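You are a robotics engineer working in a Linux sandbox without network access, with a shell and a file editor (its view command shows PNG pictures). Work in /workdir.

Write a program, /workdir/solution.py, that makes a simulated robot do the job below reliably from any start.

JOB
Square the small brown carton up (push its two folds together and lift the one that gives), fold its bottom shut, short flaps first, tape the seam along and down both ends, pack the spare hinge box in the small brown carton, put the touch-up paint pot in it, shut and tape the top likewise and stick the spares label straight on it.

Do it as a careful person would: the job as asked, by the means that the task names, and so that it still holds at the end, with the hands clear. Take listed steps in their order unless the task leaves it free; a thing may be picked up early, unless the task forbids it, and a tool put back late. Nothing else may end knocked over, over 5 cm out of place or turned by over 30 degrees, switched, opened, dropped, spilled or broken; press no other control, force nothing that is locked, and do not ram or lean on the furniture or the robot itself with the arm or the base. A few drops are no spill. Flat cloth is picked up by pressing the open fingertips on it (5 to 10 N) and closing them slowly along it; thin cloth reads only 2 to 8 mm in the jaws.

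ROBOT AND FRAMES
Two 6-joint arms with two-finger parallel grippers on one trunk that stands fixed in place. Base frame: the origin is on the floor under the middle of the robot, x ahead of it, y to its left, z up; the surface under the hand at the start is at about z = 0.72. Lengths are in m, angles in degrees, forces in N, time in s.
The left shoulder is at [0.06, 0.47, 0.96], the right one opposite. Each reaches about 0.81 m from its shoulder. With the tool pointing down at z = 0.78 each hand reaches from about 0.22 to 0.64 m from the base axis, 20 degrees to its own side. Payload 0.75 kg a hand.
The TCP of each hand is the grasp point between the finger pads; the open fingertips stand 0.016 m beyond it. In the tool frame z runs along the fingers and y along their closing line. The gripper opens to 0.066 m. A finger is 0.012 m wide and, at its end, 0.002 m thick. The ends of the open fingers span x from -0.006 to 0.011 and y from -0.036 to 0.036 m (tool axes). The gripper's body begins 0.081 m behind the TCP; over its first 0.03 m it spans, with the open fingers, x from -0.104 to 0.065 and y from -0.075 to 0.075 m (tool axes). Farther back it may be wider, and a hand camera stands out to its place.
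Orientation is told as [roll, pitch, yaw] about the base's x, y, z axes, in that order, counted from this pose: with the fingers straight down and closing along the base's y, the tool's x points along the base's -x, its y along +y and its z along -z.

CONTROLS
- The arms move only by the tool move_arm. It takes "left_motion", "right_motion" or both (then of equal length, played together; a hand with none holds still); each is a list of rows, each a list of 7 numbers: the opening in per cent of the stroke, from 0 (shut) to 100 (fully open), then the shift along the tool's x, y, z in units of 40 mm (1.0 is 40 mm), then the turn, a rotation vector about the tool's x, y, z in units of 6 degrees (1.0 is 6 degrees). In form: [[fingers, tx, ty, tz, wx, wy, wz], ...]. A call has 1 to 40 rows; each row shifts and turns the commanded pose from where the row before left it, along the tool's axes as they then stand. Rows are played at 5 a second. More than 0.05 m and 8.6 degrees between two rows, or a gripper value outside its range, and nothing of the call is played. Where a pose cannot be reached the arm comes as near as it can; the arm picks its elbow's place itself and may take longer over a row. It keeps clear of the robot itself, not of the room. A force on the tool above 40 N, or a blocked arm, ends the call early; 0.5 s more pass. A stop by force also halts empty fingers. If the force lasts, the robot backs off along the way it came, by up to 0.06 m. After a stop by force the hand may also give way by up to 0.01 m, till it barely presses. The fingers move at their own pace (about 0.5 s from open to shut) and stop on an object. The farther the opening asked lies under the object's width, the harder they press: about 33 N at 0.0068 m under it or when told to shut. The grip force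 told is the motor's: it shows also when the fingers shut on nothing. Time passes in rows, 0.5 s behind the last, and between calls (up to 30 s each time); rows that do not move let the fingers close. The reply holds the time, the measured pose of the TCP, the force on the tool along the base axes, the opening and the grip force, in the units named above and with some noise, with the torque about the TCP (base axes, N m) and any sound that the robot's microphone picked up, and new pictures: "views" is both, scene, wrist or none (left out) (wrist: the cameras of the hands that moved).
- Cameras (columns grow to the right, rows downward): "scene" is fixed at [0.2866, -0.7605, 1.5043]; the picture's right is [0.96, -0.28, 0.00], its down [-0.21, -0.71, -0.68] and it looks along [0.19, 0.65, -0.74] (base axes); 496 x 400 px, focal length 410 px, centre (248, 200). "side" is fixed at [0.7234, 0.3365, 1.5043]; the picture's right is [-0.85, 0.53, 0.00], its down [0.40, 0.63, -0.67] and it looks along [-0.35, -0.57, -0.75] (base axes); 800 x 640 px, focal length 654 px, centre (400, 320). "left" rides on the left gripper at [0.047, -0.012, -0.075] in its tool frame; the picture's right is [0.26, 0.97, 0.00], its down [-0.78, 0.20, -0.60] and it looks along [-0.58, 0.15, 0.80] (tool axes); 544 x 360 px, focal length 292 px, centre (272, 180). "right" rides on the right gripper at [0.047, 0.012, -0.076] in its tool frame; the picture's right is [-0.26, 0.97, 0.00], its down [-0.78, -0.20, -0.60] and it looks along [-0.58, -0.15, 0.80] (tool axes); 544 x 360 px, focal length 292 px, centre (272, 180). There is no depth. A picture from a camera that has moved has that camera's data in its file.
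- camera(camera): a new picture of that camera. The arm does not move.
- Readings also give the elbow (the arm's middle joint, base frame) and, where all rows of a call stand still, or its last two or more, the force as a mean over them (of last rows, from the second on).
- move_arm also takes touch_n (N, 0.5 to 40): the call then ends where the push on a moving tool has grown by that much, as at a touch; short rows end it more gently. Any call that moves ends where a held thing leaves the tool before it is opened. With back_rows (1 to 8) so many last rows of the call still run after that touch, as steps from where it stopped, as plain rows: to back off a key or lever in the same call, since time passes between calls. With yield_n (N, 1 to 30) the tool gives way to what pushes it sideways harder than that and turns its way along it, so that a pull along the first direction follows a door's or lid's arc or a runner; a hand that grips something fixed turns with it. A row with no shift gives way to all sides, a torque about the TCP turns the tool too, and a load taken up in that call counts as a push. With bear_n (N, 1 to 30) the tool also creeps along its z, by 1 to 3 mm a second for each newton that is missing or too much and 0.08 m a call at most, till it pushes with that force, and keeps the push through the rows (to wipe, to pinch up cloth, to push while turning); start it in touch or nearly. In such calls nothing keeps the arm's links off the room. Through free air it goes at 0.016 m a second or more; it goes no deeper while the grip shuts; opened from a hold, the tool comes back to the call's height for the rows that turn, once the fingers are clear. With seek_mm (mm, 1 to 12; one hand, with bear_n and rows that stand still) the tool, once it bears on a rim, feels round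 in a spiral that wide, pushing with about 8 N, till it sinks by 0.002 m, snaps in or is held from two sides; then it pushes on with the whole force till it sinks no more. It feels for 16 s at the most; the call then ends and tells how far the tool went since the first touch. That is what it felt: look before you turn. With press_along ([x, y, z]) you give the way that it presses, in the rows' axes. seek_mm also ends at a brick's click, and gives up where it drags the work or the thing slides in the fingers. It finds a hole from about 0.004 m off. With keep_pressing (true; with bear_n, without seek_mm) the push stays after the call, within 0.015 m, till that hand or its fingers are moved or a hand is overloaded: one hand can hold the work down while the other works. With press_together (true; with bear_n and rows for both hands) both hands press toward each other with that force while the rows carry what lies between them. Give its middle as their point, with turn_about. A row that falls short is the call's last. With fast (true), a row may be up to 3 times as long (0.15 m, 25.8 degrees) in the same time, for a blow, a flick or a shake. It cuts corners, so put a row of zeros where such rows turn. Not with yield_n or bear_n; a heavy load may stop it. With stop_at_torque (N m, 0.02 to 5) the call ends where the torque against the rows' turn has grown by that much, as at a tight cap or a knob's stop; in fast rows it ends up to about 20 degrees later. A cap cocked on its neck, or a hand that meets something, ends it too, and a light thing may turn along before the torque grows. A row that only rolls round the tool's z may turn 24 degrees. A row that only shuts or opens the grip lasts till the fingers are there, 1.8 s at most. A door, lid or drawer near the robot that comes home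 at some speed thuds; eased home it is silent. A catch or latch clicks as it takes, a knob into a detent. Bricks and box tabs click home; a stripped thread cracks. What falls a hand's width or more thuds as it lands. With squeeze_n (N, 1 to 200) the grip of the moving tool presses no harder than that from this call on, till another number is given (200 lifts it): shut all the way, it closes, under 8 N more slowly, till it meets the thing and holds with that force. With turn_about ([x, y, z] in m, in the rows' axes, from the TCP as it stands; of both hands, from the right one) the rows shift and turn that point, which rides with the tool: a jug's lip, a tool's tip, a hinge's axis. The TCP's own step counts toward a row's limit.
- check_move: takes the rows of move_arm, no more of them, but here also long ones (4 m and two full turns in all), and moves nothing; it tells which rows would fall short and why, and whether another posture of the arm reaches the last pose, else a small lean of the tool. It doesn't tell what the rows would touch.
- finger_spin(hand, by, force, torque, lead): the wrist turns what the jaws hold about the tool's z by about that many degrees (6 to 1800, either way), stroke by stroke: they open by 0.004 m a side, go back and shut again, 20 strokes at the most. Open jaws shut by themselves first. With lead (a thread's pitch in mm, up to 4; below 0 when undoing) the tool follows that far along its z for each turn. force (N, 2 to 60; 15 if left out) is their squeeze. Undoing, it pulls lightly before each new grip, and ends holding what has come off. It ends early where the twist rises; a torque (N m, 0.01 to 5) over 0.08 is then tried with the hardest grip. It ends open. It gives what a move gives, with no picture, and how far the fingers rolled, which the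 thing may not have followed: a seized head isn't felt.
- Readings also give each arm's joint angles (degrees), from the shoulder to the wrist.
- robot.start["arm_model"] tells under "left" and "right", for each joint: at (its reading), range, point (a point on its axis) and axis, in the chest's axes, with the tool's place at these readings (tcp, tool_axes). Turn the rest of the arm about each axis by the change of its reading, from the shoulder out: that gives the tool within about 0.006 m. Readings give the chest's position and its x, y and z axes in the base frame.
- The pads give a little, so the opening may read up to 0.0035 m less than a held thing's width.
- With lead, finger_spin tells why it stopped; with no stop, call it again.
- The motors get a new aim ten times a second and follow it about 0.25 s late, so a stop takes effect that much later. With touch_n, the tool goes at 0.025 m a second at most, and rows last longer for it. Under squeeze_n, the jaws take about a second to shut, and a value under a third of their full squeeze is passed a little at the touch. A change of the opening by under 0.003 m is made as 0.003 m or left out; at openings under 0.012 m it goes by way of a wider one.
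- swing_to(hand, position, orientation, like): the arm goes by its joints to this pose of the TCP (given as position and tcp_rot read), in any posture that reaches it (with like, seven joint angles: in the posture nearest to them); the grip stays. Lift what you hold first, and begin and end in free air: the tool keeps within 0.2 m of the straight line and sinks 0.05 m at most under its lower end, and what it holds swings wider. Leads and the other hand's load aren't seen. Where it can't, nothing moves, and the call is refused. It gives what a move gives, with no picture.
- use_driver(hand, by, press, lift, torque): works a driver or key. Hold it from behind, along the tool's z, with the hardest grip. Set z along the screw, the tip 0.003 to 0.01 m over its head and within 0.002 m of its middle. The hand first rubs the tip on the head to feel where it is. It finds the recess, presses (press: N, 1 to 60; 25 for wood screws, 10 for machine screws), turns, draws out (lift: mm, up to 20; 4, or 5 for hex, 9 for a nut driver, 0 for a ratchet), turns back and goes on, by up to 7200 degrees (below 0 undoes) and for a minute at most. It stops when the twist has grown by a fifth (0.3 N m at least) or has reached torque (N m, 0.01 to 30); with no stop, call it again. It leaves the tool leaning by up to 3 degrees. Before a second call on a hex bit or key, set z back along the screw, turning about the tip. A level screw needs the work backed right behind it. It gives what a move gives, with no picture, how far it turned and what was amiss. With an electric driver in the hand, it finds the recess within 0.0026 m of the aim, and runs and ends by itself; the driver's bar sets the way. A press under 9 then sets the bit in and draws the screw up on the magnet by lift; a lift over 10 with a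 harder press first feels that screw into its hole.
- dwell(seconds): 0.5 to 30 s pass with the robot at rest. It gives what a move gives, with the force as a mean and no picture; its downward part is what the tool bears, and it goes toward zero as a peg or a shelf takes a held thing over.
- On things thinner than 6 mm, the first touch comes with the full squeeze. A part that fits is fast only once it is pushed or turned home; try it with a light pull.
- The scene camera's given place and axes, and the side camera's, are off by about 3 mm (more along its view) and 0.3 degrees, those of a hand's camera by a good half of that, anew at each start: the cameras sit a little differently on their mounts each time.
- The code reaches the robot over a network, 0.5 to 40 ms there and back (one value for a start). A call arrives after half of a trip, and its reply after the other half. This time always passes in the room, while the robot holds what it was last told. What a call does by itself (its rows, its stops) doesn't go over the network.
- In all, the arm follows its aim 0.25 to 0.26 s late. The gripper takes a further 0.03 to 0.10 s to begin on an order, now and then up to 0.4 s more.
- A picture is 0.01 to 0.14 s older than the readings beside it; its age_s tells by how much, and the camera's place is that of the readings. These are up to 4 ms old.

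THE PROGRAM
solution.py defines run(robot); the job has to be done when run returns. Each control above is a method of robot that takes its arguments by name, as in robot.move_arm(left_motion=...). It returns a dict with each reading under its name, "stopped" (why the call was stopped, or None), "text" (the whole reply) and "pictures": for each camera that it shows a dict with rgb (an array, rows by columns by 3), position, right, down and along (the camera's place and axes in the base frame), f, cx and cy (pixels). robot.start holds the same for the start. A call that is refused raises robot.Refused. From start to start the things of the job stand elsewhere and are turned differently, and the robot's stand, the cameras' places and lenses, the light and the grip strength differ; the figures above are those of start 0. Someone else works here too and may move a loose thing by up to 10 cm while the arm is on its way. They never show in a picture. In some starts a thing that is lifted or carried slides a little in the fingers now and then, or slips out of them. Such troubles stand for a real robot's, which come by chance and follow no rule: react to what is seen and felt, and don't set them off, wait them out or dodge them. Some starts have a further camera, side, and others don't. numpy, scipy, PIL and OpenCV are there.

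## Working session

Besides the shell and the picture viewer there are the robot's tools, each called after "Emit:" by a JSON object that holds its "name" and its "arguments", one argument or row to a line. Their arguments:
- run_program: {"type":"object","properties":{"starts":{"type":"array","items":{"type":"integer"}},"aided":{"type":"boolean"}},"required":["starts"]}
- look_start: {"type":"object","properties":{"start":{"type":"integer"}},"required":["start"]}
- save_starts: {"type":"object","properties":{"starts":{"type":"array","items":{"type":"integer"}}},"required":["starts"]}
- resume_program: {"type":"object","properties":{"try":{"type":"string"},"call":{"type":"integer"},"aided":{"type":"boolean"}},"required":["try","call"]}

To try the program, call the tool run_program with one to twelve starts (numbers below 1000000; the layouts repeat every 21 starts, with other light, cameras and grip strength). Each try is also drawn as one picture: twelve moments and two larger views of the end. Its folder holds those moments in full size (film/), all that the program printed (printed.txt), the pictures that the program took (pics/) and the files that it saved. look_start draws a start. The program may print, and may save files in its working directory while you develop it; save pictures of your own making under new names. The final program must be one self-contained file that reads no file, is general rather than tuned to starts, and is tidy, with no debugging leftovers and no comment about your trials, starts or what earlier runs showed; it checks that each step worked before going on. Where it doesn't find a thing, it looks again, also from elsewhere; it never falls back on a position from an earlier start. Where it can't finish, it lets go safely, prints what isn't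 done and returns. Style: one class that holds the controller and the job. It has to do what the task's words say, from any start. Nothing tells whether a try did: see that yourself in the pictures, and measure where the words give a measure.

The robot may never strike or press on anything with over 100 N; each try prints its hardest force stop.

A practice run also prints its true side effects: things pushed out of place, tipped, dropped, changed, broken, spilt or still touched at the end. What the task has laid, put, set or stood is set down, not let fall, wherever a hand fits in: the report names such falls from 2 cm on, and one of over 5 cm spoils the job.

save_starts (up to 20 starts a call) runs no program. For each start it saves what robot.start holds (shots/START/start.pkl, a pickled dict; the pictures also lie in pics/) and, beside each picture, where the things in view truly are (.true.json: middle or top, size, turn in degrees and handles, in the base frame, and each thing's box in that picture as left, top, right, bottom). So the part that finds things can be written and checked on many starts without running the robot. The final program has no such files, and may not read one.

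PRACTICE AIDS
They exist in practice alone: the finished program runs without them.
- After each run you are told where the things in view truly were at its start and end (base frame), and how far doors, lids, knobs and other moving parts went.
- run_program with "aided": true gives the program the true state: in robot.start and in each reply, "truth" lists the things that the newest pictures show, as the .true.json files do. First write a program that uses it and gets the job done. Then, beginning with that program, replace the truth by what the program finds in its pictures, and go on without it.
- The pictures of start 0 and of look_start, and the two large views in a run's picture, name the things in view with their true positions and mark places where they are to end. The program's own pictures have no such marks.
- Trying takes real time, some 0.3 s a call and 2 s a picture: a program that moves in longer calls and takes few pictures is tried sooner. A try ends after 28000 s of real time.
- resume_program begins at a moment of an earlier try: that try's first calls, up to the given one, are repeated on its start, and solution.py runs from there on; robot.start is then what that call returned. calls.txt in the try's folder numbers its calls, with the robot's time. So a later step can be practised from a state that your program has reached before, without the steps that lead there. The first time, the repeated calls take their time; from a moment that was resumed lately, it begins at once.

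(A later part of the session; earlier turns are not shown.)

View /workdir/tmp/m.png

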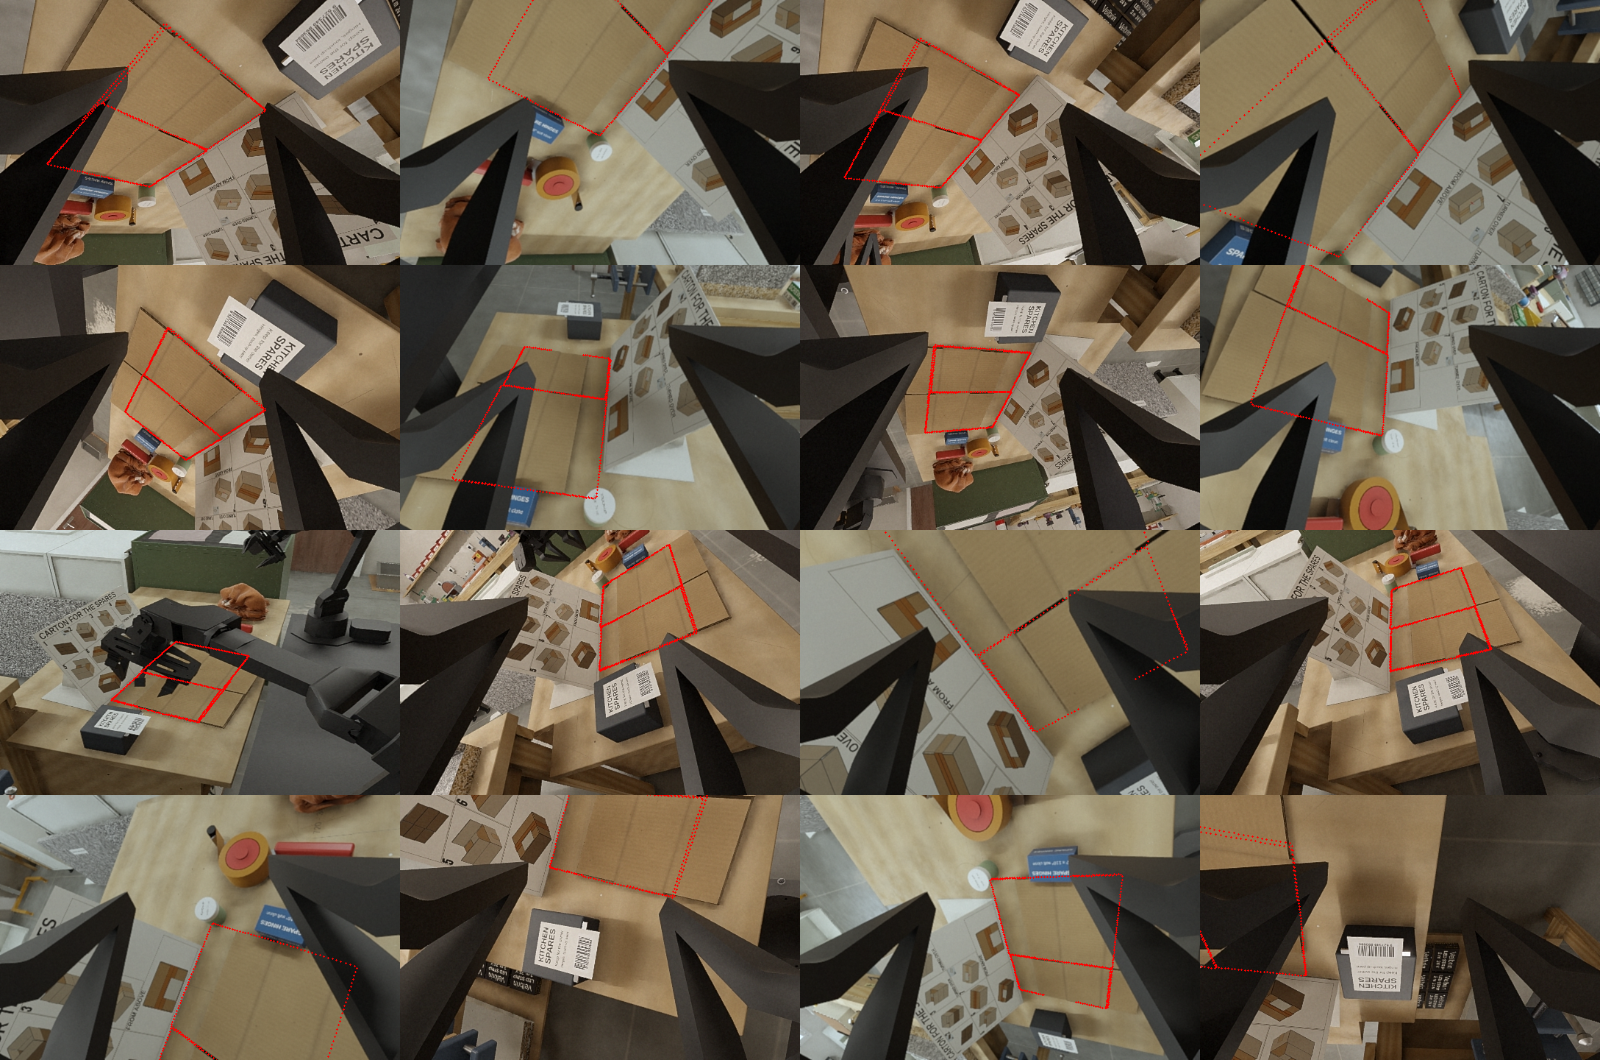

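```bash
cd /workdir && wc -l src/*.py && cat src/n_find.py
```

```text
   175 src/a_geom.py
    76 src/b_cam.py
    42 src/c_body.py
   146 src/d_shapes.py
   272 src/e_fit.py
   490 src/m_ctl.py
   193 src/n_find.py
   253 src/p_square.py
   162 src/q_flaps.py
   268 src/r_tape.py
   190 src/s_pack.py
    71 src/t_job.py
  2338 total

    # ----- finding things

    def vantage(self, hand, eye, target):
        """Joint readings that put the hand's camera at eye, looking at target; or None."""
        mount, turn = CAMERA_MOUNT[hand]
        choices = []
        for roll in range(0, 360, 15):
            R = frame(target - eye, x=rot(Z, roll) @ X) @ turn.T
            choices += [q for q in ik_all(hand, eye - R @ mount, R)
                        if joint_margin(q) > 6 and q[2] > 55 and abs(q[4]) > 15]
        choices.sort(key=lambda q: abs(q[3]) + abs(q[5]) / 2 + 60 * (q[4] < 0))
        return next((q for q in choices if self.clearance(hand, q) > 0.04), None)

    def look_at(self, target, eyes):
        """Pictures of a point: eyes {hand: [where its camera goes, from the point]}, and the scene camera's."""
        views = []
        for k in range(max(len(offsets) for offsets in eyes.values())):
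            hands = []
            for hand, offsets in eyes.items():
                q = self.vantage(hand, target + offsets[k], target) if k < len(offsets) else None
                if q is not None:
                    self.travel(**{hand: q}, grip={hand: OPEN}, rest=2)
                    hands.append(hand)
            views += [self.look(name) for name in hands + ['scene'] * (k == 0)]
        return views

    def look_around(self, hands):
        """Pictures of the whole table from high up."""
        eyes = {hand: [vec(-0.17, side * 0.1, 0.42), vec(-0.03, side * 0.24, 0.38)]
                for hand, side in zip(HANDS, (1, -1)) if hand in hands}
        return [view for y in (0.1, -0.2, -0.5) for view in self.look_at(vec(0.47, y, TABLE), eyes)]

    def see_all(self):
        """Calibrates the arms and cameras, and finds the flat carton and the other things."""
        views = self.survey()
        if self.calibrate(views) < 1000:
            views += self.look_around(HANDS)
            self.calibrate(views)
        for more in range(3):
            views += self.look_around(HANDS) if more else []
            missing = [] if self.find_flat_carton(views) else ['carton']
            for name in [name for name in THINGS if name not in self.things]:
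                place, quality = fit_thing(name, views)
                if quality > CLEAR:
                    self.note(name, place)
                elif name != 'leaflet' or not more:
                    missing.append(name)
            if not missing:
                return self.note_table()
        raise Mishap('not to be seen: ' + ', '.join(missing))

    def note_table(self):
        """Notes a place to set things down, and enters whatever may lie beyond the gun among the obstacles."""
        self.spare_place = self.things['box']
        self.blocks['clutter'] = [block(vec(0.5, self.things['gun'][1] - 0.29, TABLE + 0.06), (0.6, 0.4, 0.12))]

    def find_flat_carton(self, views):
        """Finds the flat carton, and shifts the calibrated frame up or down until it lies on the table."""
        def shape(x):
            return posed(carton_shape(lying_panels(x[:3], self.shear)), (Z * (x[3] + 0.0012), np.eye(3)))

        x = fit(views, shape, (*ALL_OVER[0], 0, 0), (*ALL_OVER[1], 48, 0), (0.012, 0.012, 4, 0.006))[0]
        x, quality = fit(views, shape, x, (0.006, 0.006, 1, 0.008), (0.003, 0.003, 1, 0.002))
        if quality < 0.13:
            return False
        down = -Z * x[3] * 1000
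        for hand in HANDS:
            self.error[hand][12:15] += down
        self.error['scene'][:3] += down @ next(view['R0'] for view in views if view['name'] == 'scene')
        for view in views:
            self.placed(view)
        self.place = x[:3]
        self.note_carton()
        return True

    def pick_out(self, name, views, near, least=CLEAR, walls=None):
        """Notes where and how a thing lies if it shows in some pictures, and tells whether it does:
        on the table, or else between the carton's walls."""
        fits = {lie: fit_thing(lie, views, near, walls) for lie in SHAPES if lie.startswith(name)}
        lie = max(fits, key=lambda lie: fits[lie][1] * (1.1 if lie == name else 1))
        place, quality = fits[lie]
        shows = quality > least and self.is_inside(place) == (walls is not None)
        if shows:
            self.lie[name] = lie
            self.note(name, place)
        return shows

    def shows_inside(self, name, least):
        """Looks into the open carton for the box or the pot."""
        views = self.look_at(at(self.place, height=0.03), dict(right=[vec(-0.09, 0, 0.33), vec(0.05, 0, 0.33)]))
        panels = standing_panels(self.place, self.rim, self.flaps)
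        return self.pick_out(name, [view for view in views if view['name'] == 'right'], self.place, least,
                             np.vstack([panels[::3], panels[2::3]]))

    def find(self, name, hand):
        """Looks for a thing from above where it was last seen, failing that all over the table and in the carton."""
        near, side = self.things[name], 1 if hand == 'left' else -1
        views = self.look_at(at(near, height=0.03), {hand: [vec(-0.1, 0, 0.3), vec(-0.02, side * 0.16, 0.27)]})
        if not (self.pick_out(name, views, near) or self.pick_out(name, views + self.look_around([hand]), None)
                or name in SIZES and self.shows_inside(name, 0.14)):
            raise Unseen(f'the {name} is not to be seen')
        return self.things[name]

    def still_there(self, name, hand):
        """A last look before a grasp. Where that is unclear, the thing has to be found at the same place again."""
        place, doubted = self.things[name], self.doubted
        x, quality = fit([self.look(hand)], lambda x: posed(shape_at(self.lie[name], x[:3]), (Z * x[3], np.eye(3))),
                         (*place, 0), (0.008, 0.008, 0, 0.004), (0.004, 0.004, 2, 0.004))
        shows = quality > 0.24 and norm(at(x) - at(place)) < 0.013
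        self.doubted = None if shows else place
        return shows or doubted is not None and norm(at(place) - at(doubted)) < 0.008

    def fit_carton(self, views, spans):
        """The carton's place and shear within spans of its last place, and how well it shows there."""
        def shape(x):
            return carton_shape(lying_panels(x[:3], x[3]) if self.lying
                                else standing_panels(x[:3], self.rim, self.flaps, x[3]))

        if not self.lying:
            shear, span, step = 90, 12, 6
        elif spans[0] < MOVED[0]:
            shear, span, step = max(self.shear, 22), 20, 5
        else:
            shear, span, step = 52, 50, 5
        return fit(views, shape, (*self.place, shear), (*spans, span), (0.012, 0.012, 4, step))

    def see_carton(self, *hands, ends=False):
        """Looks at the carton with the free hands: its place, its shear and its flaps."""
        self.note_carton()
        target = at(self.place, 0, -0.06 * cosd(self.shear) if self.lying else 0, self.height() * 0.6)
        eyes = [EYES] + [LONE_EYES] * (len(hands) == 1) + [END_EYES] * ends
        views = self.look_at(target, {hand: [eye[hand] for eye in eyes] for hand in hands})
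        near, wide = self.fit_carton(views, (0.024, 0.024, 8)), self.fit_carton(views, (*MOVED, 24))
        x, quality = wide if wide[1] > 1.25 * near[1] else near
        if quality < (0.22 if self.lying else 0.15):
            views += self.look_around(hands)
            x, quality = self.fit_carton(views, (0.24, 0.3, 48 if self.lying else 88))
            if quality < 0.1:
                raise Unseen('the carton is not to be seen')
        self.place, self.shear, self.views = x[:3], x[3], views
        for k in range(0 if self.lying or self.taped else 4):
            if k % 2 == 0 or self.flaps[k] < 85 or self.flaps[::2].max() < 20:
                fold, quality = flap_fold(views, self.place, self.rim, self.flaps, self.shear, k)
                if quality > 0.2 and (k % 2 or self.flaps[k] < 85) or quality > 0.24 and fold < 62:
                    self.flaps[k] = fold
        self.note_carton()
        for name in {'box', 'pot', 'gun'} & set(self.blocks):
            place, quality = fit_thing(self.lie[name], views, self.things[name])
            if quality > 0.22 and norm(at(place) - at(self.things[name])) > 0.02:
                self.note(name, place)

    def is_at(self, place, distance, turn, along=None):
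        """Whether the carton is near a place; along its heading, it may be allowed another distance."""
        off = rot(Z, -place[2]) @ (at(self.place) - at(place))
        return norm(off / (along or distance, distance, 1)) < 1 and abs(self.place[2] - place[2]) < turn

    def is_inside(self, place):
        return (np.abs(rot(Z, -self.place[2]) @ (at(place) - at(self.place))) < (LONG / 2, SHORT / 2, 1)).all()

    def height(self):
        """The height of the carton's highest edge above the table."""
        if self.lying:
            return SHORT * sind(self.shear) + 2 * CARD
        return self.rim + CARD + FLAP * max(0.0, cosd(self.flaps).max())

    def note_carton(self):
        """Enters the carton among the obstacles."""
        height = self.height()
        if self.lying:
            skew = SHORT * cosd(self.shear)
            middle, size = at(self.place, 0, -skew / 2, height / 2), (WALL + 2 * FLAP, LONG + abs(skew), height)
        else:
            middle, size = at(self.place, 0, 0, height / 2), (LONG + 2 * CARD, SHORT + 2 * CARD, height)
        self.blocks['carton'] = [block(middle, size, self.place[2])]

    def note(self, name, place):
        """Enters a thing's place, and the thing among the obstacles."""
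        self.things[name] = place
        self.blocks[name] = [block(at(place, *middle), size, place[2]) for middle, size in BULK[self.lie[name]]]

    def gap(self, balls):
        """The least gap between some balls and the robot's stand or the things, the carton aside."""
        return gap_to_blocks(np.vstack(balls), FIXTURES[1:] + self.obstacles('carton'))

    def roomiest(self, best, bulk, xs, ys, headings, spare_reach=None):
        """The place near the best one, give or take xs, ys and headings, where the balls bulk(place) have room
        and the elbows have spare_reach(place) degrees to spare."""
        def merit(place):
            gaps = [self.gap([balls]) for balls in bulk(place)] + ([spare_reach(place) / 1000] if spare_reach else [])
            gaps = np.minimum(gaps, 0.02)
            return gaps.min() + 0.3 * gaps.mean() - 0.04 * norm((place - best) * vec(1, 1, 0.003))
        return max((best + step for step in itertools.product(xs, ys, headings)), key=merit)
```

```bash
cd /workdir && cat tmp/lib.py && cat tmp/ed.py && cat mk.py && cat src/d_shapes.py
```

```text
import pickle,numpy as np,glob,cv2
np.set_printoptions(precision=3,suppress=True,linewidth=200)
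exec(''.join(open(f).read() for f in sorted(glob.glob('/workdir/src/[a-y]_*.py'))))
_S={}
def rundir(run): return glob.glob(f'/workdir/runs/{run}*')[0]
def job(run,n):
    if run not in _S: _S[run]=pickle.load(open(rundir(run)+'/states.pkl','rb'))
    j=Job.__new__(Job); j.__dict__.update(pickle.loads(_S[run][n])); return j
def shots(run,kind=None):
    out=[s for s in pickle.load(open(rundir(run)+'/shots.pkl','rb')) if kind in (None,s['kind'])]
    return out
def views_of(s):
    return [{k:(cv2.imdecode(v[k],-1) if k in('rgb','free') else v[k]) for k in v} for v in s['views']]
def draw(im,v,shape,col):
    m,sp=pieces(shape[0],.006); ok=in_sight(v['p'],m,shape[1])
    for a in project(v,m[ok]): cv2.circle(im,(int(a[0]),int(a[1])),1,col,-1)
def sub(f,a,b,n=1):
    f='/workdir/'+f; s=open(f).read(); assert s.count(a)>=1,(f,a[:60]); assert n==0 or s.count(a)==1,('many',f,a[:60]); open(f,'w').write(s.replace(a,b))
def cut(f,a,b,new):
    """replace from the start of a up to (not including) b"""
    f='/workdir/'+f; s=open(f).read(); i=s.index(a); j=s.index(b,i+1) if b else len(s); open(f,'w').write(s[:i]+new+s[j:])
#!/usr/bin/env python3
"""mk.py exp1.py [exp2.py ...] [@try:call]  -> solution.py (dev build)"""
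import sys,glob,pickle,base64
src=''.join(open(f).read() for f in sorted(glob.glob('/workdir/src/[a-y]_*.py')))
state=[]; files=[]
for a in sys.argv[1:]:
    if a[0]=='@':
        t,n=a[1:].split(':'); d=glob.glob(f'/workdir/runs/{t}*')[0]
        state.append(base64.b64encode(pickle.load(open(d+'/states.pkl','rb'))[int(n)]).decode()); print(d)
    else: files.append(a)
out=src+f'\nSTATE={state!r}\n'+open('/workdir/dev/dev.py').read()+''.join(open(f).read() for f in files)
compile(out,'solution.py','exec'); open('/workdir/solution.py','w').write(out)


# ------------------------------------------------------------------ the carton

# A place on the table is (x, y, heading). The lying carton's is the middle of the wall that it lies on,
# heading from its bottom to its top; the standing carton's is its middle, heading along its seam.
LONG, SHORT, WALL, CARD, FLAP = 0.24, 0.17, 0.101, 0.0035, 0.085
END = LONG / 2 + CARD
# How high the walls reach when the carton stands on its open flaps, and on its shut bottom.
HIGH_RIM, LOW_RIM = 0.1865, 0.103


def axes(place):
    a = vec(cosd(place[2]), sind(place[2]), 0)
    return a, np.cross(Z, a)


def at(place, along=0.0, across=0.0, height=0.0):
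    a, b = axes(place)
    return vec(place[0], place[1], TABLE + height) + a * along + b * across


def moved(place, along=0.0, across=0.0):
    return vec(*at(place, along, across)[:2], place[2])


def tube_panels(middle, R, shear, flaps):
    """The carton's walls and flaps as (corner, side, side), in the middle of the card's thickness.

    R's x runs along the tube, its y along the first long wall, its z from that wall's middle into the tube.
    flaps: for both ends, how far each wall's flap is folded in.
    """
    slant = vec(0, -cosd(shear), sind(shear)) * SHORT
    corners = [Y * LONG / 2, -Y * LONG / 2, -Y * LONG / 2 + slant, Y * LONG / 2 + slant]
    panels = []
    for k in range(4):
        start, side = corners[k], corners[(k + 1) % 4] - corners[k]
        run = unit(side)
        out = np.cross(X, run)
        start = start + out * CARD / 2
        panels.append((start - X * WALL / 2, side, X * WALL))
        for end, folds in zip((-1, 1), flaps):
            hinge = start + run * 0.001 + X * end * (WALL / 2 - CARD * (k % 2))
            panels.append((hinge, side - run * 0.002, (X * end * cosd(folds[k]) - out * sind(folds[k])) * FLAP))
    panels = np.array(panels) @ R.T
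    panels[:, 0] += middle
    return panels


def lying_panels(place, shear):
    return tube_panels(at(place, height=CARD), rot(Z, place[2]), shear, np.zeros((2, 4)))


def standing_panels(place, rim, flaps, shear=90.0):
    """flaps: how far the upper ones are folded in; the right, near, left and far one."""
    a, b = axes(place)
    middle = at(place, SHORT / 2 * cosd(shear), -SHORT / 2 * sind(shear), rim - WALL / 2)
    return tube_panels(middle, frame(b, x=Z), shear, (np.full(4, 90.0 if rim < WALL + FLAP / 2 else 0.0), flaps))


def balls_on(panels, radius=0.002):
    """Small balls all over some panels."""
    grid = np.array([(1, u, v) for u in np.linspace(0, 1, 6) for v in (0, 0.5, 1)])
    points = (grid @ panels).reshape(-1, 3)
    return np.column_stack([points, np.full(len(points), radius)])


# ------------------------------------------------------------------ hand poses

def fingertip(point, R, x=0.0, y=0.0):
    """The pose that puts the fingers' end, at (x, y) in the tool's axes, on a point."""
    return point - R @ vec(x, y, TIP), R


def leaning(toward, tilt):
    """Tool axes for a hand that points down and leans toward a side, its camera on that side."""
    return frame(-Z * cosd(tilt) - unit(toward) * sind(tilt), x=toward)


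def shifted(pose, step):
    return pose[0] + step, pose[1]


def backed(pose, by):
    return shifted(pose, -pose[1][:, 2] * by)


def both(poses, change, *arguments):
    return {hand: change(pose, *arguments) for hand, pose in poses.items()}


def ways(*stops):
    """Each hand's list of poses, from a list of {hand: pose}."""
    return {hand: [stop[hand] for stop in stops] for hand in stops[0]}


def places_between(start, end, n):
    return [start + (end - start) * k / n for k in range(n + 1)]


def balls_at(pose, opening=0.066):
    return placed_balls(pose, hand_balls(opening))


# The ways in which the contents may come to rest, and their sizes then. The fingers close on the second.
SIZES = {'box': (0.085, 0.052, 0.042), 'box on its side': (0.085, 0.042, 0.052),
         'box on its end': (0.042, 0.052, 0.085),
         'pot': (0.05, 0.051, 0.056), 'pot on its side': (0.056, 0.05, 0.052)}
# The things as blocks (middle, size) in the axes of their places.
BULK = {
    **{lie: [((0, 0, size[2] / 2), size)] for lie, size in SIZES.items()},
    'gun': [((0, 0, 0.029), (0.1, 0.108, 0.058)), ((0.079, -0.044, 0.029), (0.08, 0.055, 0.058)),
            ((-0.121, -0.027, 0.025), (0.137, 0.022, 0.05))],
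    'feeder': [((0, 0.0264, 0.0375), (0.12, 0.118, 0.075)), ((0, -0.045, 0.075), (0.076, 0.026, 0.004))],
    'leaflet': [((0, 0.0125 * k, 0.033 + 0.066 * k), (0.42, 0.193 - 0.025 * k, 0.066)) for k in range(4)],
}


# The tape gun's axes, from the middle of its roll: x away from its handle, y away from its roller, z up as it lies.
GUN_HEIGHT = 0.029
ROLLER, ROLLER_RADIUS = vec(0.105, -0.059, 0), 0.013
GUN_GRASP = vec(-0.082, -0.027, -0.006), frame([sind(38), 0, -cosd(38)], y=-Y)
HANDLE = np.array([(x, y, 0.0165) for x, y in ((-0.125, -0.037), (-0.06, -0.037), (-0.06, -0.017), (-0.125, -0.017))])
GUN_BALLS = np.array([(0, 0, 0, 0.06), (0.105, -0.059, 0, 0.03), (0.064, -0.039, 0, 0.03),
                      (-0.166, -0.027, 0, 0.025), (-0.096, -0.027, 0, 0.025)])
NOTHING = np.zeros((0, 4))


def compose(outer, inner):
    return outer[0] + outer[1] @ inner[0], outer[1] @ inner[1]


def inverse(pose):
    return -pose[1].T @ pose[0], pose[1].T


def placed_balls(pose, balls):
    return np.column_stack([pose[0] + balls[:, :3] @ pose[1].T, balls[:, 3]])


def gun_at(place, along, height, slope):
    """The gun's pose with its roller over the seam, its body rising by slope degrees from the near end."""
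    a = axes(place)[0]
    x, y = a * cosd(slope) - Z * sind(slope), a * sind(slope) + Z * cosd(slope)
    R = np.column_stack([x, y, np.cross(x, y)])
    return at(place, along, 0, height) - R @ ROLLER, R
```

```bash
cd /workdir && cat src/e_fit.py
```

```text
# ------------------------------------------------------------------ fitting shapes to pictures

# A shape is (edges, panels): the segments that show as edges, and the parallelograms that may hide them.
TURNS = 12
CHANNELS = np.array([(1 / 3, 1 / 3, 1 / 3), (1.5, -1.5, 0), (0, 1, -1)], np.float32)


def edge_maps(view, level):
    """For each direction, how much more like a straight edge each pixel is than its surroundings.
    The picture is halved level times."""
    if ('edges', level) not in view:
        rgb, free = view['rgb'].astype(np.float32), cv2.erode(view['free'], np.ones((5, 5)))
        for _ in range(level):
            rgb, free = cv2.pyrDown(rgb), free[::2, ::2]
        smooth = cv2.GaussianBlur(cv2.transform(np.log(rgb + 20), CHANNELS), (0, 0), 0.6)
        gx, gy = cv2.Sobel(smooth, -1, 1, 0), cv2.Sobel(smooth, -1, 0, 1)
        v, u = np.mgrid[-5:6, -5:6]
        maps = []
        for k in range(TURNS):
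            c, s = float(cosd(180 * k / TURNS)), float(sind(180 * k / TURNS))
            streak = np.exp(-((u * c + v * s) / 3.8) ** 2 - ((v * c - u * s) / 0.8) ** 2)
            across = cv2.filter2D(gy * c - gx * s, -1, streak / streak.sum())
            maps.append(cv2.GaussianBlur(cv2.transform(across * across, np.ones((1, 3))), (0, 0), 1.2))
        strongest = np.max(maps, axis=0)
        scale = cv2.dilate(strongest, np.ones((5, 5))) + 8 * np.percentile(strongest[free > 0], 30) + 1e-4
        maps = [m / scale for m in maps]
        maps = np.array([(m - cv2.blur(m, (15, 15))) * free * 127 for m in maps]).astype(np.int8)
        view['edges', level] = np.pad(maps, ((0, 0), (1, 1), (1, 1))), np.pad(free, 1)
    return view['edges', level]


def pieces(edges, length):
    """The edges cut into pieces: their middles, and their spans from end to end."""
    spans = edges[:, 1] - edges[:, 0]
    counts = np.maximum(np.round(np.linalg.norm(spans, axis=1) / length), 1).astype(int)
    which = np.repeat(np.arange(len(edges)), counts)
    share = (np.arange(len(which)) - (np.cumsum(counts) - counts)[which] + 0.5) / counts[which]
    return edges[which, 0] + spans[which] * share[:, None], spans[which] / counts[which, None]


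def in_sight(eye, points, panels):
    """Which points no panel hides from an eye."""
    normals = np.cross(panels[:, 1], panels[:, 2])
    normals /= np.linalg.norm(normals, axis=1, keepdims=True)
    own_axes = np.linalg.inv(np.stack([panels[:, 1], panels[:, 2], normals], axis=1))
    start, ends = (eye - panels[:, :1]) @ own_axes, (points - panels[:, :1]) @ own_axes
    behind = (start[..., 2] * ends[..., 2] < 0) & (np.abs(ends[..., 2]) > 0.0015)
    hits = start + (ends - start) * (start[..., 2] / np.where(behind, start[..., 2] - ends[..., 2], 1))[..., None]
    return ~(behind & (np.abs(hits[..., :2] - 0.5).max(-1) < 0.5)).any(0)


def support(views, shape, shifts, blur):
    """How well the pictures show a shape's edges, within about blur metres, at each of some shifts;
    and how much of the edges is in view there."""
    edges, panels = shape
    scores, amounts = np.zeros(len(shifts)), np.zeros(len(shifts))
    for view in views:
        pixel = np.percentile(np.linalg.norm(edges - view['p'], axis=2), 20) / view['f']
        middles, spans = pieces(edges, max(8 * pixel, 1.5 * blur))
        seen = in_sight(view['p'], middles, panels) & ((middles - view['p']) @ view['R'][:, 2] > 0.03)
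        if not seen.any():
            continue
        points = middles[seen]
        runs = project(view, points + spans[seen] / 2) - project(view, points - spans[seen] / 2)
        turns = np.round(np.arctan2(runs[:, 1], runs[:, 0]) / np.pi * TURNS).astype(int) % TURNS
        weights = np.float32(np.minimum(np.hypot(*runs.T), 20))
        level = int(np.clip(np.round(np.log2(blur / pixel / 2.6)), 0, 3))
        maps, free = edge_maps(view, level)
        d = np.float32((points - view['p']) @ view['R']) + np.float32(shifts @ view['R'])[:, None]
        zoom = np.float32(view['f'] / 2 ** level) / np.maximum(d[..., 2], 0.01)
        u, v = (np.clip(d[..., k] * zoom + np.float32(view['c'][k] / 2 ** level + 1.5), 0, free.shape[1 - k] - 1)
                .astype(np.int32) for k in (0, 1))
        scores += maps[turns, v, u] @ weights / 127
        amounts += free[v, u] @ weights
    return scores, amounts


def fit(views, shape_of, guess, spans, steps, plane=(X, Y)):
    """The numbers within guess +- spans at which a shape fits the pictures best, and how well: 1 is perfect.
    The first two numbers shift the shape along the plane's axes."""
    def scan(centre, spans, steps):
        ranges = [np.arange(-round(span / step), round(span / step) + 1) * step for span, step in zip(spans, steps)]
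        shifts, found = np.array(list(itertools.product(*ranges[:2]))), []
        for rest in itertools.product(*ranges[2:]):
            scores, amounts = support(views, shape_of(centre + (0, 0, *rest)), shifts @ np.array(plane), steps[0])
            k = scores.argmax()
            found.append((scores[k], centre + (*shifts[k], *rest), scores[k] / (amounts[k] + 100)))
        return sorted(found, key=lambda one: -one[0])

    def refined(one, fractions):
        for fraction in fractions:
            one = scan(one[1], steps * fraction * (2, 2, *[1] * (len(steps) - 2)), steps * fraction)[0]
        return one

    steps, starts = np.array(steps, float), []
    for one in scan(np.array(guess, float), spans, steps):
        if len(starts) < 4 and all((np.abs(one[1] - other[1]) > 1.5 * steps).any() for other in starts):
            starts.append(one)
    best = max((refined(one, (1 / 2, 1 / 3)) for one in starts), key=lambda one: one[0])
    return refined(best, (1 / 4, 1 / 8, 1 / 8))[1:]


def rims(panels):
    """The four edges of each panel: the one at its corner and first side, the opposite one, and the two others."""
    corners = np.array([(1, 0, 0), (1, 1, 0), (1, 0, 1), (1, 1, 1)]) @ panels
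    return corners[:, [(0, 1), (2, 3), (0, 2), (1, 3)]]


def carton_shape(panels):
    """The walls' creases, the flaps' free edges but for a shut seam, and the creases of the flaps that are folded."""
    edges = rims(panels).reshape(4, 3, 4, 2, 3)
    walls, flaps = panels[::3], panels.reshape(4, 3, 3, 3)[:, 1:]
    folded = np.abs(np.einsum('ki,kfi->kf', walls[:, 2], flaps[:, :, 2])) < WALL * FLAP * cosd(20)
    seam = folded[0] & folded[2] & np.array([True, False, True, False])[:, None]
    showing = edges[:, 0, 2], edges[:, 1:, 2:].reshape(-1, 2, 3), edges[:, 1:, 1][~seam], edges[:, 1:, 0][folded]
    return np.vstack(showing), panels


def flap_fold(views, place, rim, flaps, shear, k):
    """How far the standing carton's upper flap k is folded in, and how well its edges show."""
    def trial(fold, blur):
        panels = standing_panels(place, rim, np.where(np.arange(4) == k, fold, flaps), shear)
        scores, amounts = support(views, (rims(panels[[3 * k + 2]])[0, 1:], panels), np.zeros((1, 3)), blur)
        return scores[0], fold, scores[0] / (amounts[0] + 100)
    rough = max(trial(fold, 0.005) for fold in range(-21, 140 if k % 2 else 100, 3))[1]
    return max(trial(fold, 0.002) for fold in range(rough - 3, rough + 4))[1:]


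def cuboid(middle, size):
    corner, sides = np.array(middle) - np.array(size) / 2, np.diag(size)
    panels = np.array([(corner + far * sides[k], sides[k - 1], sides[k - 2]) for k in range(3) for far in (0, 1)])
    return rims(panels)[:, :2].reshape(-1, 2, 3), panels


def drum(x, y, radius, *heights, n=24):
    """An upright cylinder with a circle at each of the heights."""
    ring = np.array([(x + radius * cosd(a), y + radius * sind(a), 0) for a in np.linspace(0, 360, n + 1)])
    low, high = Z * (min(heights) - 0.001), Z * max(heights)
    edges = [(a + Z * height, b + Z * height) for a, b in zip(ring, ring[1:]) for height in heights]
    ring = ring[::n // 12]
    panels = [(a + low, b - a, high - low) for a, b in zip(ring, ring[1:])]
    panels += [(a + high, b - a, c - a) for a, b, c in zip(ring, ring[1:], ring[7:])]
    return np.array(edges), np.array(panels)


def joined(*shapes):
    return tuple(np.vstack(parts) for parts in zip(*shapes))


def posed(shape, pose):
    panels = shape[1] @ pose[1].T
    panels[:, 0] += pose[0]
    return shape[0] @ pose[1].T + pose[0], panels


def sheet_of(corner, side, other_side):
    panels = np.array([(corner, side, other_side)])
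    return rims(panels)[0], panels


# The things in the axes of their places, from the table up. The pot on its side heads toward its lid.
POT = joined(drum(0, 0, 0.026, 0.043, 0.056), drum(0, 0, 0.024, 0))
POT_FLANKS = np.array([[(0, y, 0), (0, y, 0.056)] for y in (-0.025, 0.025)]), np.zeros((0, 3, 3))
SHAPES = {
    **{lie: cuboid(*BULK[lie][0]) for lie in SIZES if lie.startswith('box')},
    'pot': POT,
    'pot on its side': posed(joined(POT, POT_FLANKS), (vec(-0.028, 0, 0.0255), rot(Y, 90))),
    'gun': joined(drum(0, 0, 0.054, 0.006, 0.054, n=48), drum(0, 0, 0.0375, 0.054),
                  sheet_of((-0.1865, -0.037, 0.046), X * 0.123, Y * 0.02), drum(0.104, -0.06, 0.012, 0.056, n=12)),
    'feeder': joined(sheet_of((-0.038, -0.057, 0.075), X * 0.076, Y * 0.114),
                     cuboid((0, 0.028, 0.036), (0.11, 0.11, 0.072))),
    'leaflet': sheet_of((-0.21, -0.0965, 0.002), X * 0.42, vec(0, 0.134, 0.263)),
}
LABEL = sheet_of((-0.057, -0.038, 0), X * 0.114, Y * 0.076)
THINGS = ('box', 'pot', 'gun', 'feeder', 'leaflet')
# How far a thing may be turned: at first, and between two looks; and in what steps that is tried.
TURNED = {'box': (90, 90, 15), 'box on its side': (90, 90, 15), 'box on its end': (90, 90, 15), 'pot': (0, 0, 1),
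          'pot on its side': (180, 180, 20), 'gun': (180, 48, 8), 'feeder': (180, 48, 12), 'leaflet': (48, 0, 4)}
ALL_OVER, MOVED = ((0.56, -0.26), (0.3, 0.54)), (0.132, 0.132)


def shape_at(lie, place):
    return posed(SHAPES[lie], (at(place), rot(Z, place[2])))


def fit_thing(lie, views, near=None, walls=None):
    """Where a thing shows best in some pictures, and how well: anywhere on the table, near a place,
    or on the floor of a carton with these walls."""
    def inside(place):
        return joined(posed(shape_at(lie, place), (Z * 0.005, np.eye(3))), (np.zeros((0, 2, 3)), walls))

    first, later, step = TURNED[lie]
    if walls is not None:
        return fit(views, inside, near, (0.1, 0.1, first), (0.012, 0.012, step))
    guess, spans = ((*ALL_OVER[0], -90), (*ALL_OVER[1], first)) if near is None else (near, (*MOVED, later))
    return fit(views, lambda place: shape_at(lie, place), guess, spans, (0.012, 0.012, step))


def red_outline(view):
    """The pixels round the largest red patch of a picture, but for those on its border or round a highlight."""
    red, green, blue = np.moveaxis(np.log(cv2.GaussianBlur(view['rgb'].astype(np.float32), (0, 0), 1.2) + 12), 2, 0)
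    mask = cv2.morphologyEx(np.uint8(red - green - np.abs(green - blue) > 0.38), cv2.MORPH_OPEN, np.ones((15, 15)))
    outlines = cv2.findContours(mask, cv2.RETR_EXTERNAL, cv2.CHAIN_APPROX_NONE)[0]
    outline = max(outlines, key=cv2.contourArea, default=np.zeros((1, 1, 2), np.int32))
    hull = cv2.convexHull(outline)
    return np.array([(u, v) for u, v in outline[:, 0].tolist()
                     if 0 < v < len(mask) - 1 and cv2.pointPolygonTest(hull, (u, v), True) < 7]).reshape(-1, 2)


def snapped(view, pixels, normals, reach):
    """Pixels moved along their normals, by up to reach, onto the steepest step in the picture."""
    offsets, rgb = np.arange(-reach, reach + 0.1, 0.25), cv2.GaussianBlur(view['rgb'].astype(np.float32), (0, 0), 0.8)
    lines = [(pixels + normals[:, ::-1] * (-aside, aside))[:, None] + normals[:, None] * offsets[:, None]
             for aside in (-3, -1.5, 0, 1.5, 3)]
    profiles = sum(cv2.remap(rgb, np.float32(line), None, cv2.INTER_CUBIC) for line in lines)
    k = np.linalg.norm(profiles[:, 4:] - profiles[:, :-4], axis=2).argmax(1) + 2
    return (pixels + normals * offsets[k, None])[(k > 2) & (k < len(offsets) - 3)]


def gun_in_hand(view, tool, before):
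    """The gun's pose in the tool's axes, from its red handle between the fingers; or None.
    It may have slid, and have sunk about the closing line from its pose before."""
    def in_hand(x):
        return compose((vec(x[0], x[3], x[1]), rot(Y, -x[2])), inverse(GUN_GRASP))

    def beyond(x):
        """How far each pixel of the outline lies outside the handle's sides and end, and their normals."""
        p, R = compose(tool, in_hand(x))
        corners = project(view, p + HANDLE @ R.T)
        normals = np.array([unit((b - a)[::-1] * (-1, 1)) for a, b in zip(corners, corners[1:])])
        return np.einsum('pki,ki->pk', outline[:, None] - corners[:3], normals), normals

    def misses(x):
        return np.concatenate([beyond(x)[0].max(1), x / spread])

    sunk = min(0.5 - np.degrees(log_rot(before[1] @ GUN_GRASP[1]))[1], 17)
    bounds = (-1, -1, sunk, -1), (1, 1, 19, 1)
    outline, x, spread = red_outline(view), vec(0, 0, sunk + 1, 0), vec(0.01, 0.01, 10, 0.002)
    for scales, reach in (((20, 4, 1.5), 6), ((2, 0.7), 3), ((2, 0.7), 0)):
        for scale in scales:
            x = least_squares(misses, x, bounds=bounds, x_scale=spread, loss='cauchy', f_scale=scale).x
        out, normals = beyond(x)
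        if np.sum(np.abs(out.max(1)) < 3) < 150:
            return None
        if reach:
            normals, straight = normals[out.argmax(1)], np.sort(out, axis=1)[:, 1] < -12
            outline = snapped(view, (outline - normals * out.max(1)[:, None])[straight], normals[straight], reach)
    return in_hand(x)


def colour_at(view, points, panels):
    """The middling colour of some points in a picture, as logarithms; not a number unless most are in view."""
    pixels = np.round(project(view, points)).astype(int)
    seen = in_sight(view['p'], points, panels) & (pixels >= 0).all(1) & (pixels < view['free'].shape[::-1]).all(1)
    u, v = pixels[seen].T
    colours = view['rgb'][v, u][view['free'][v, u] > 0]
    return np.log(np.median(colours, axis=0) + 4) if len(colours) > 0.6 * len(points) else np.full(3, np.nan)


def tape_shows(views, pose, panels):
    """How much more orange a face of the carton is on both sides of the seam than farther from it.
    The pose lies on the seam, with its y across it and its z out of the face."""
    patch = np.array([(x, y, 0) for x in (-0.004, 0, 0.004) for y in (-0.002, 0, 0.002)])
    gains = [0.0]
    for view in views:
        if pose[1][:, 2] @ unit(view['p'] - pose[0]) > 0.2:
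            orange = np.array([colour_at(view, pose[0] + (patch + Y * y) @ pose[1].T, panels) @ (1, 0, -1)
                               for y in (-0.007, 0.007, -0.055, 0.055)])
            gains.append(orange[:2].min() - np.fmin(*orange[2:]))
    return np.nanmax(gains)
```

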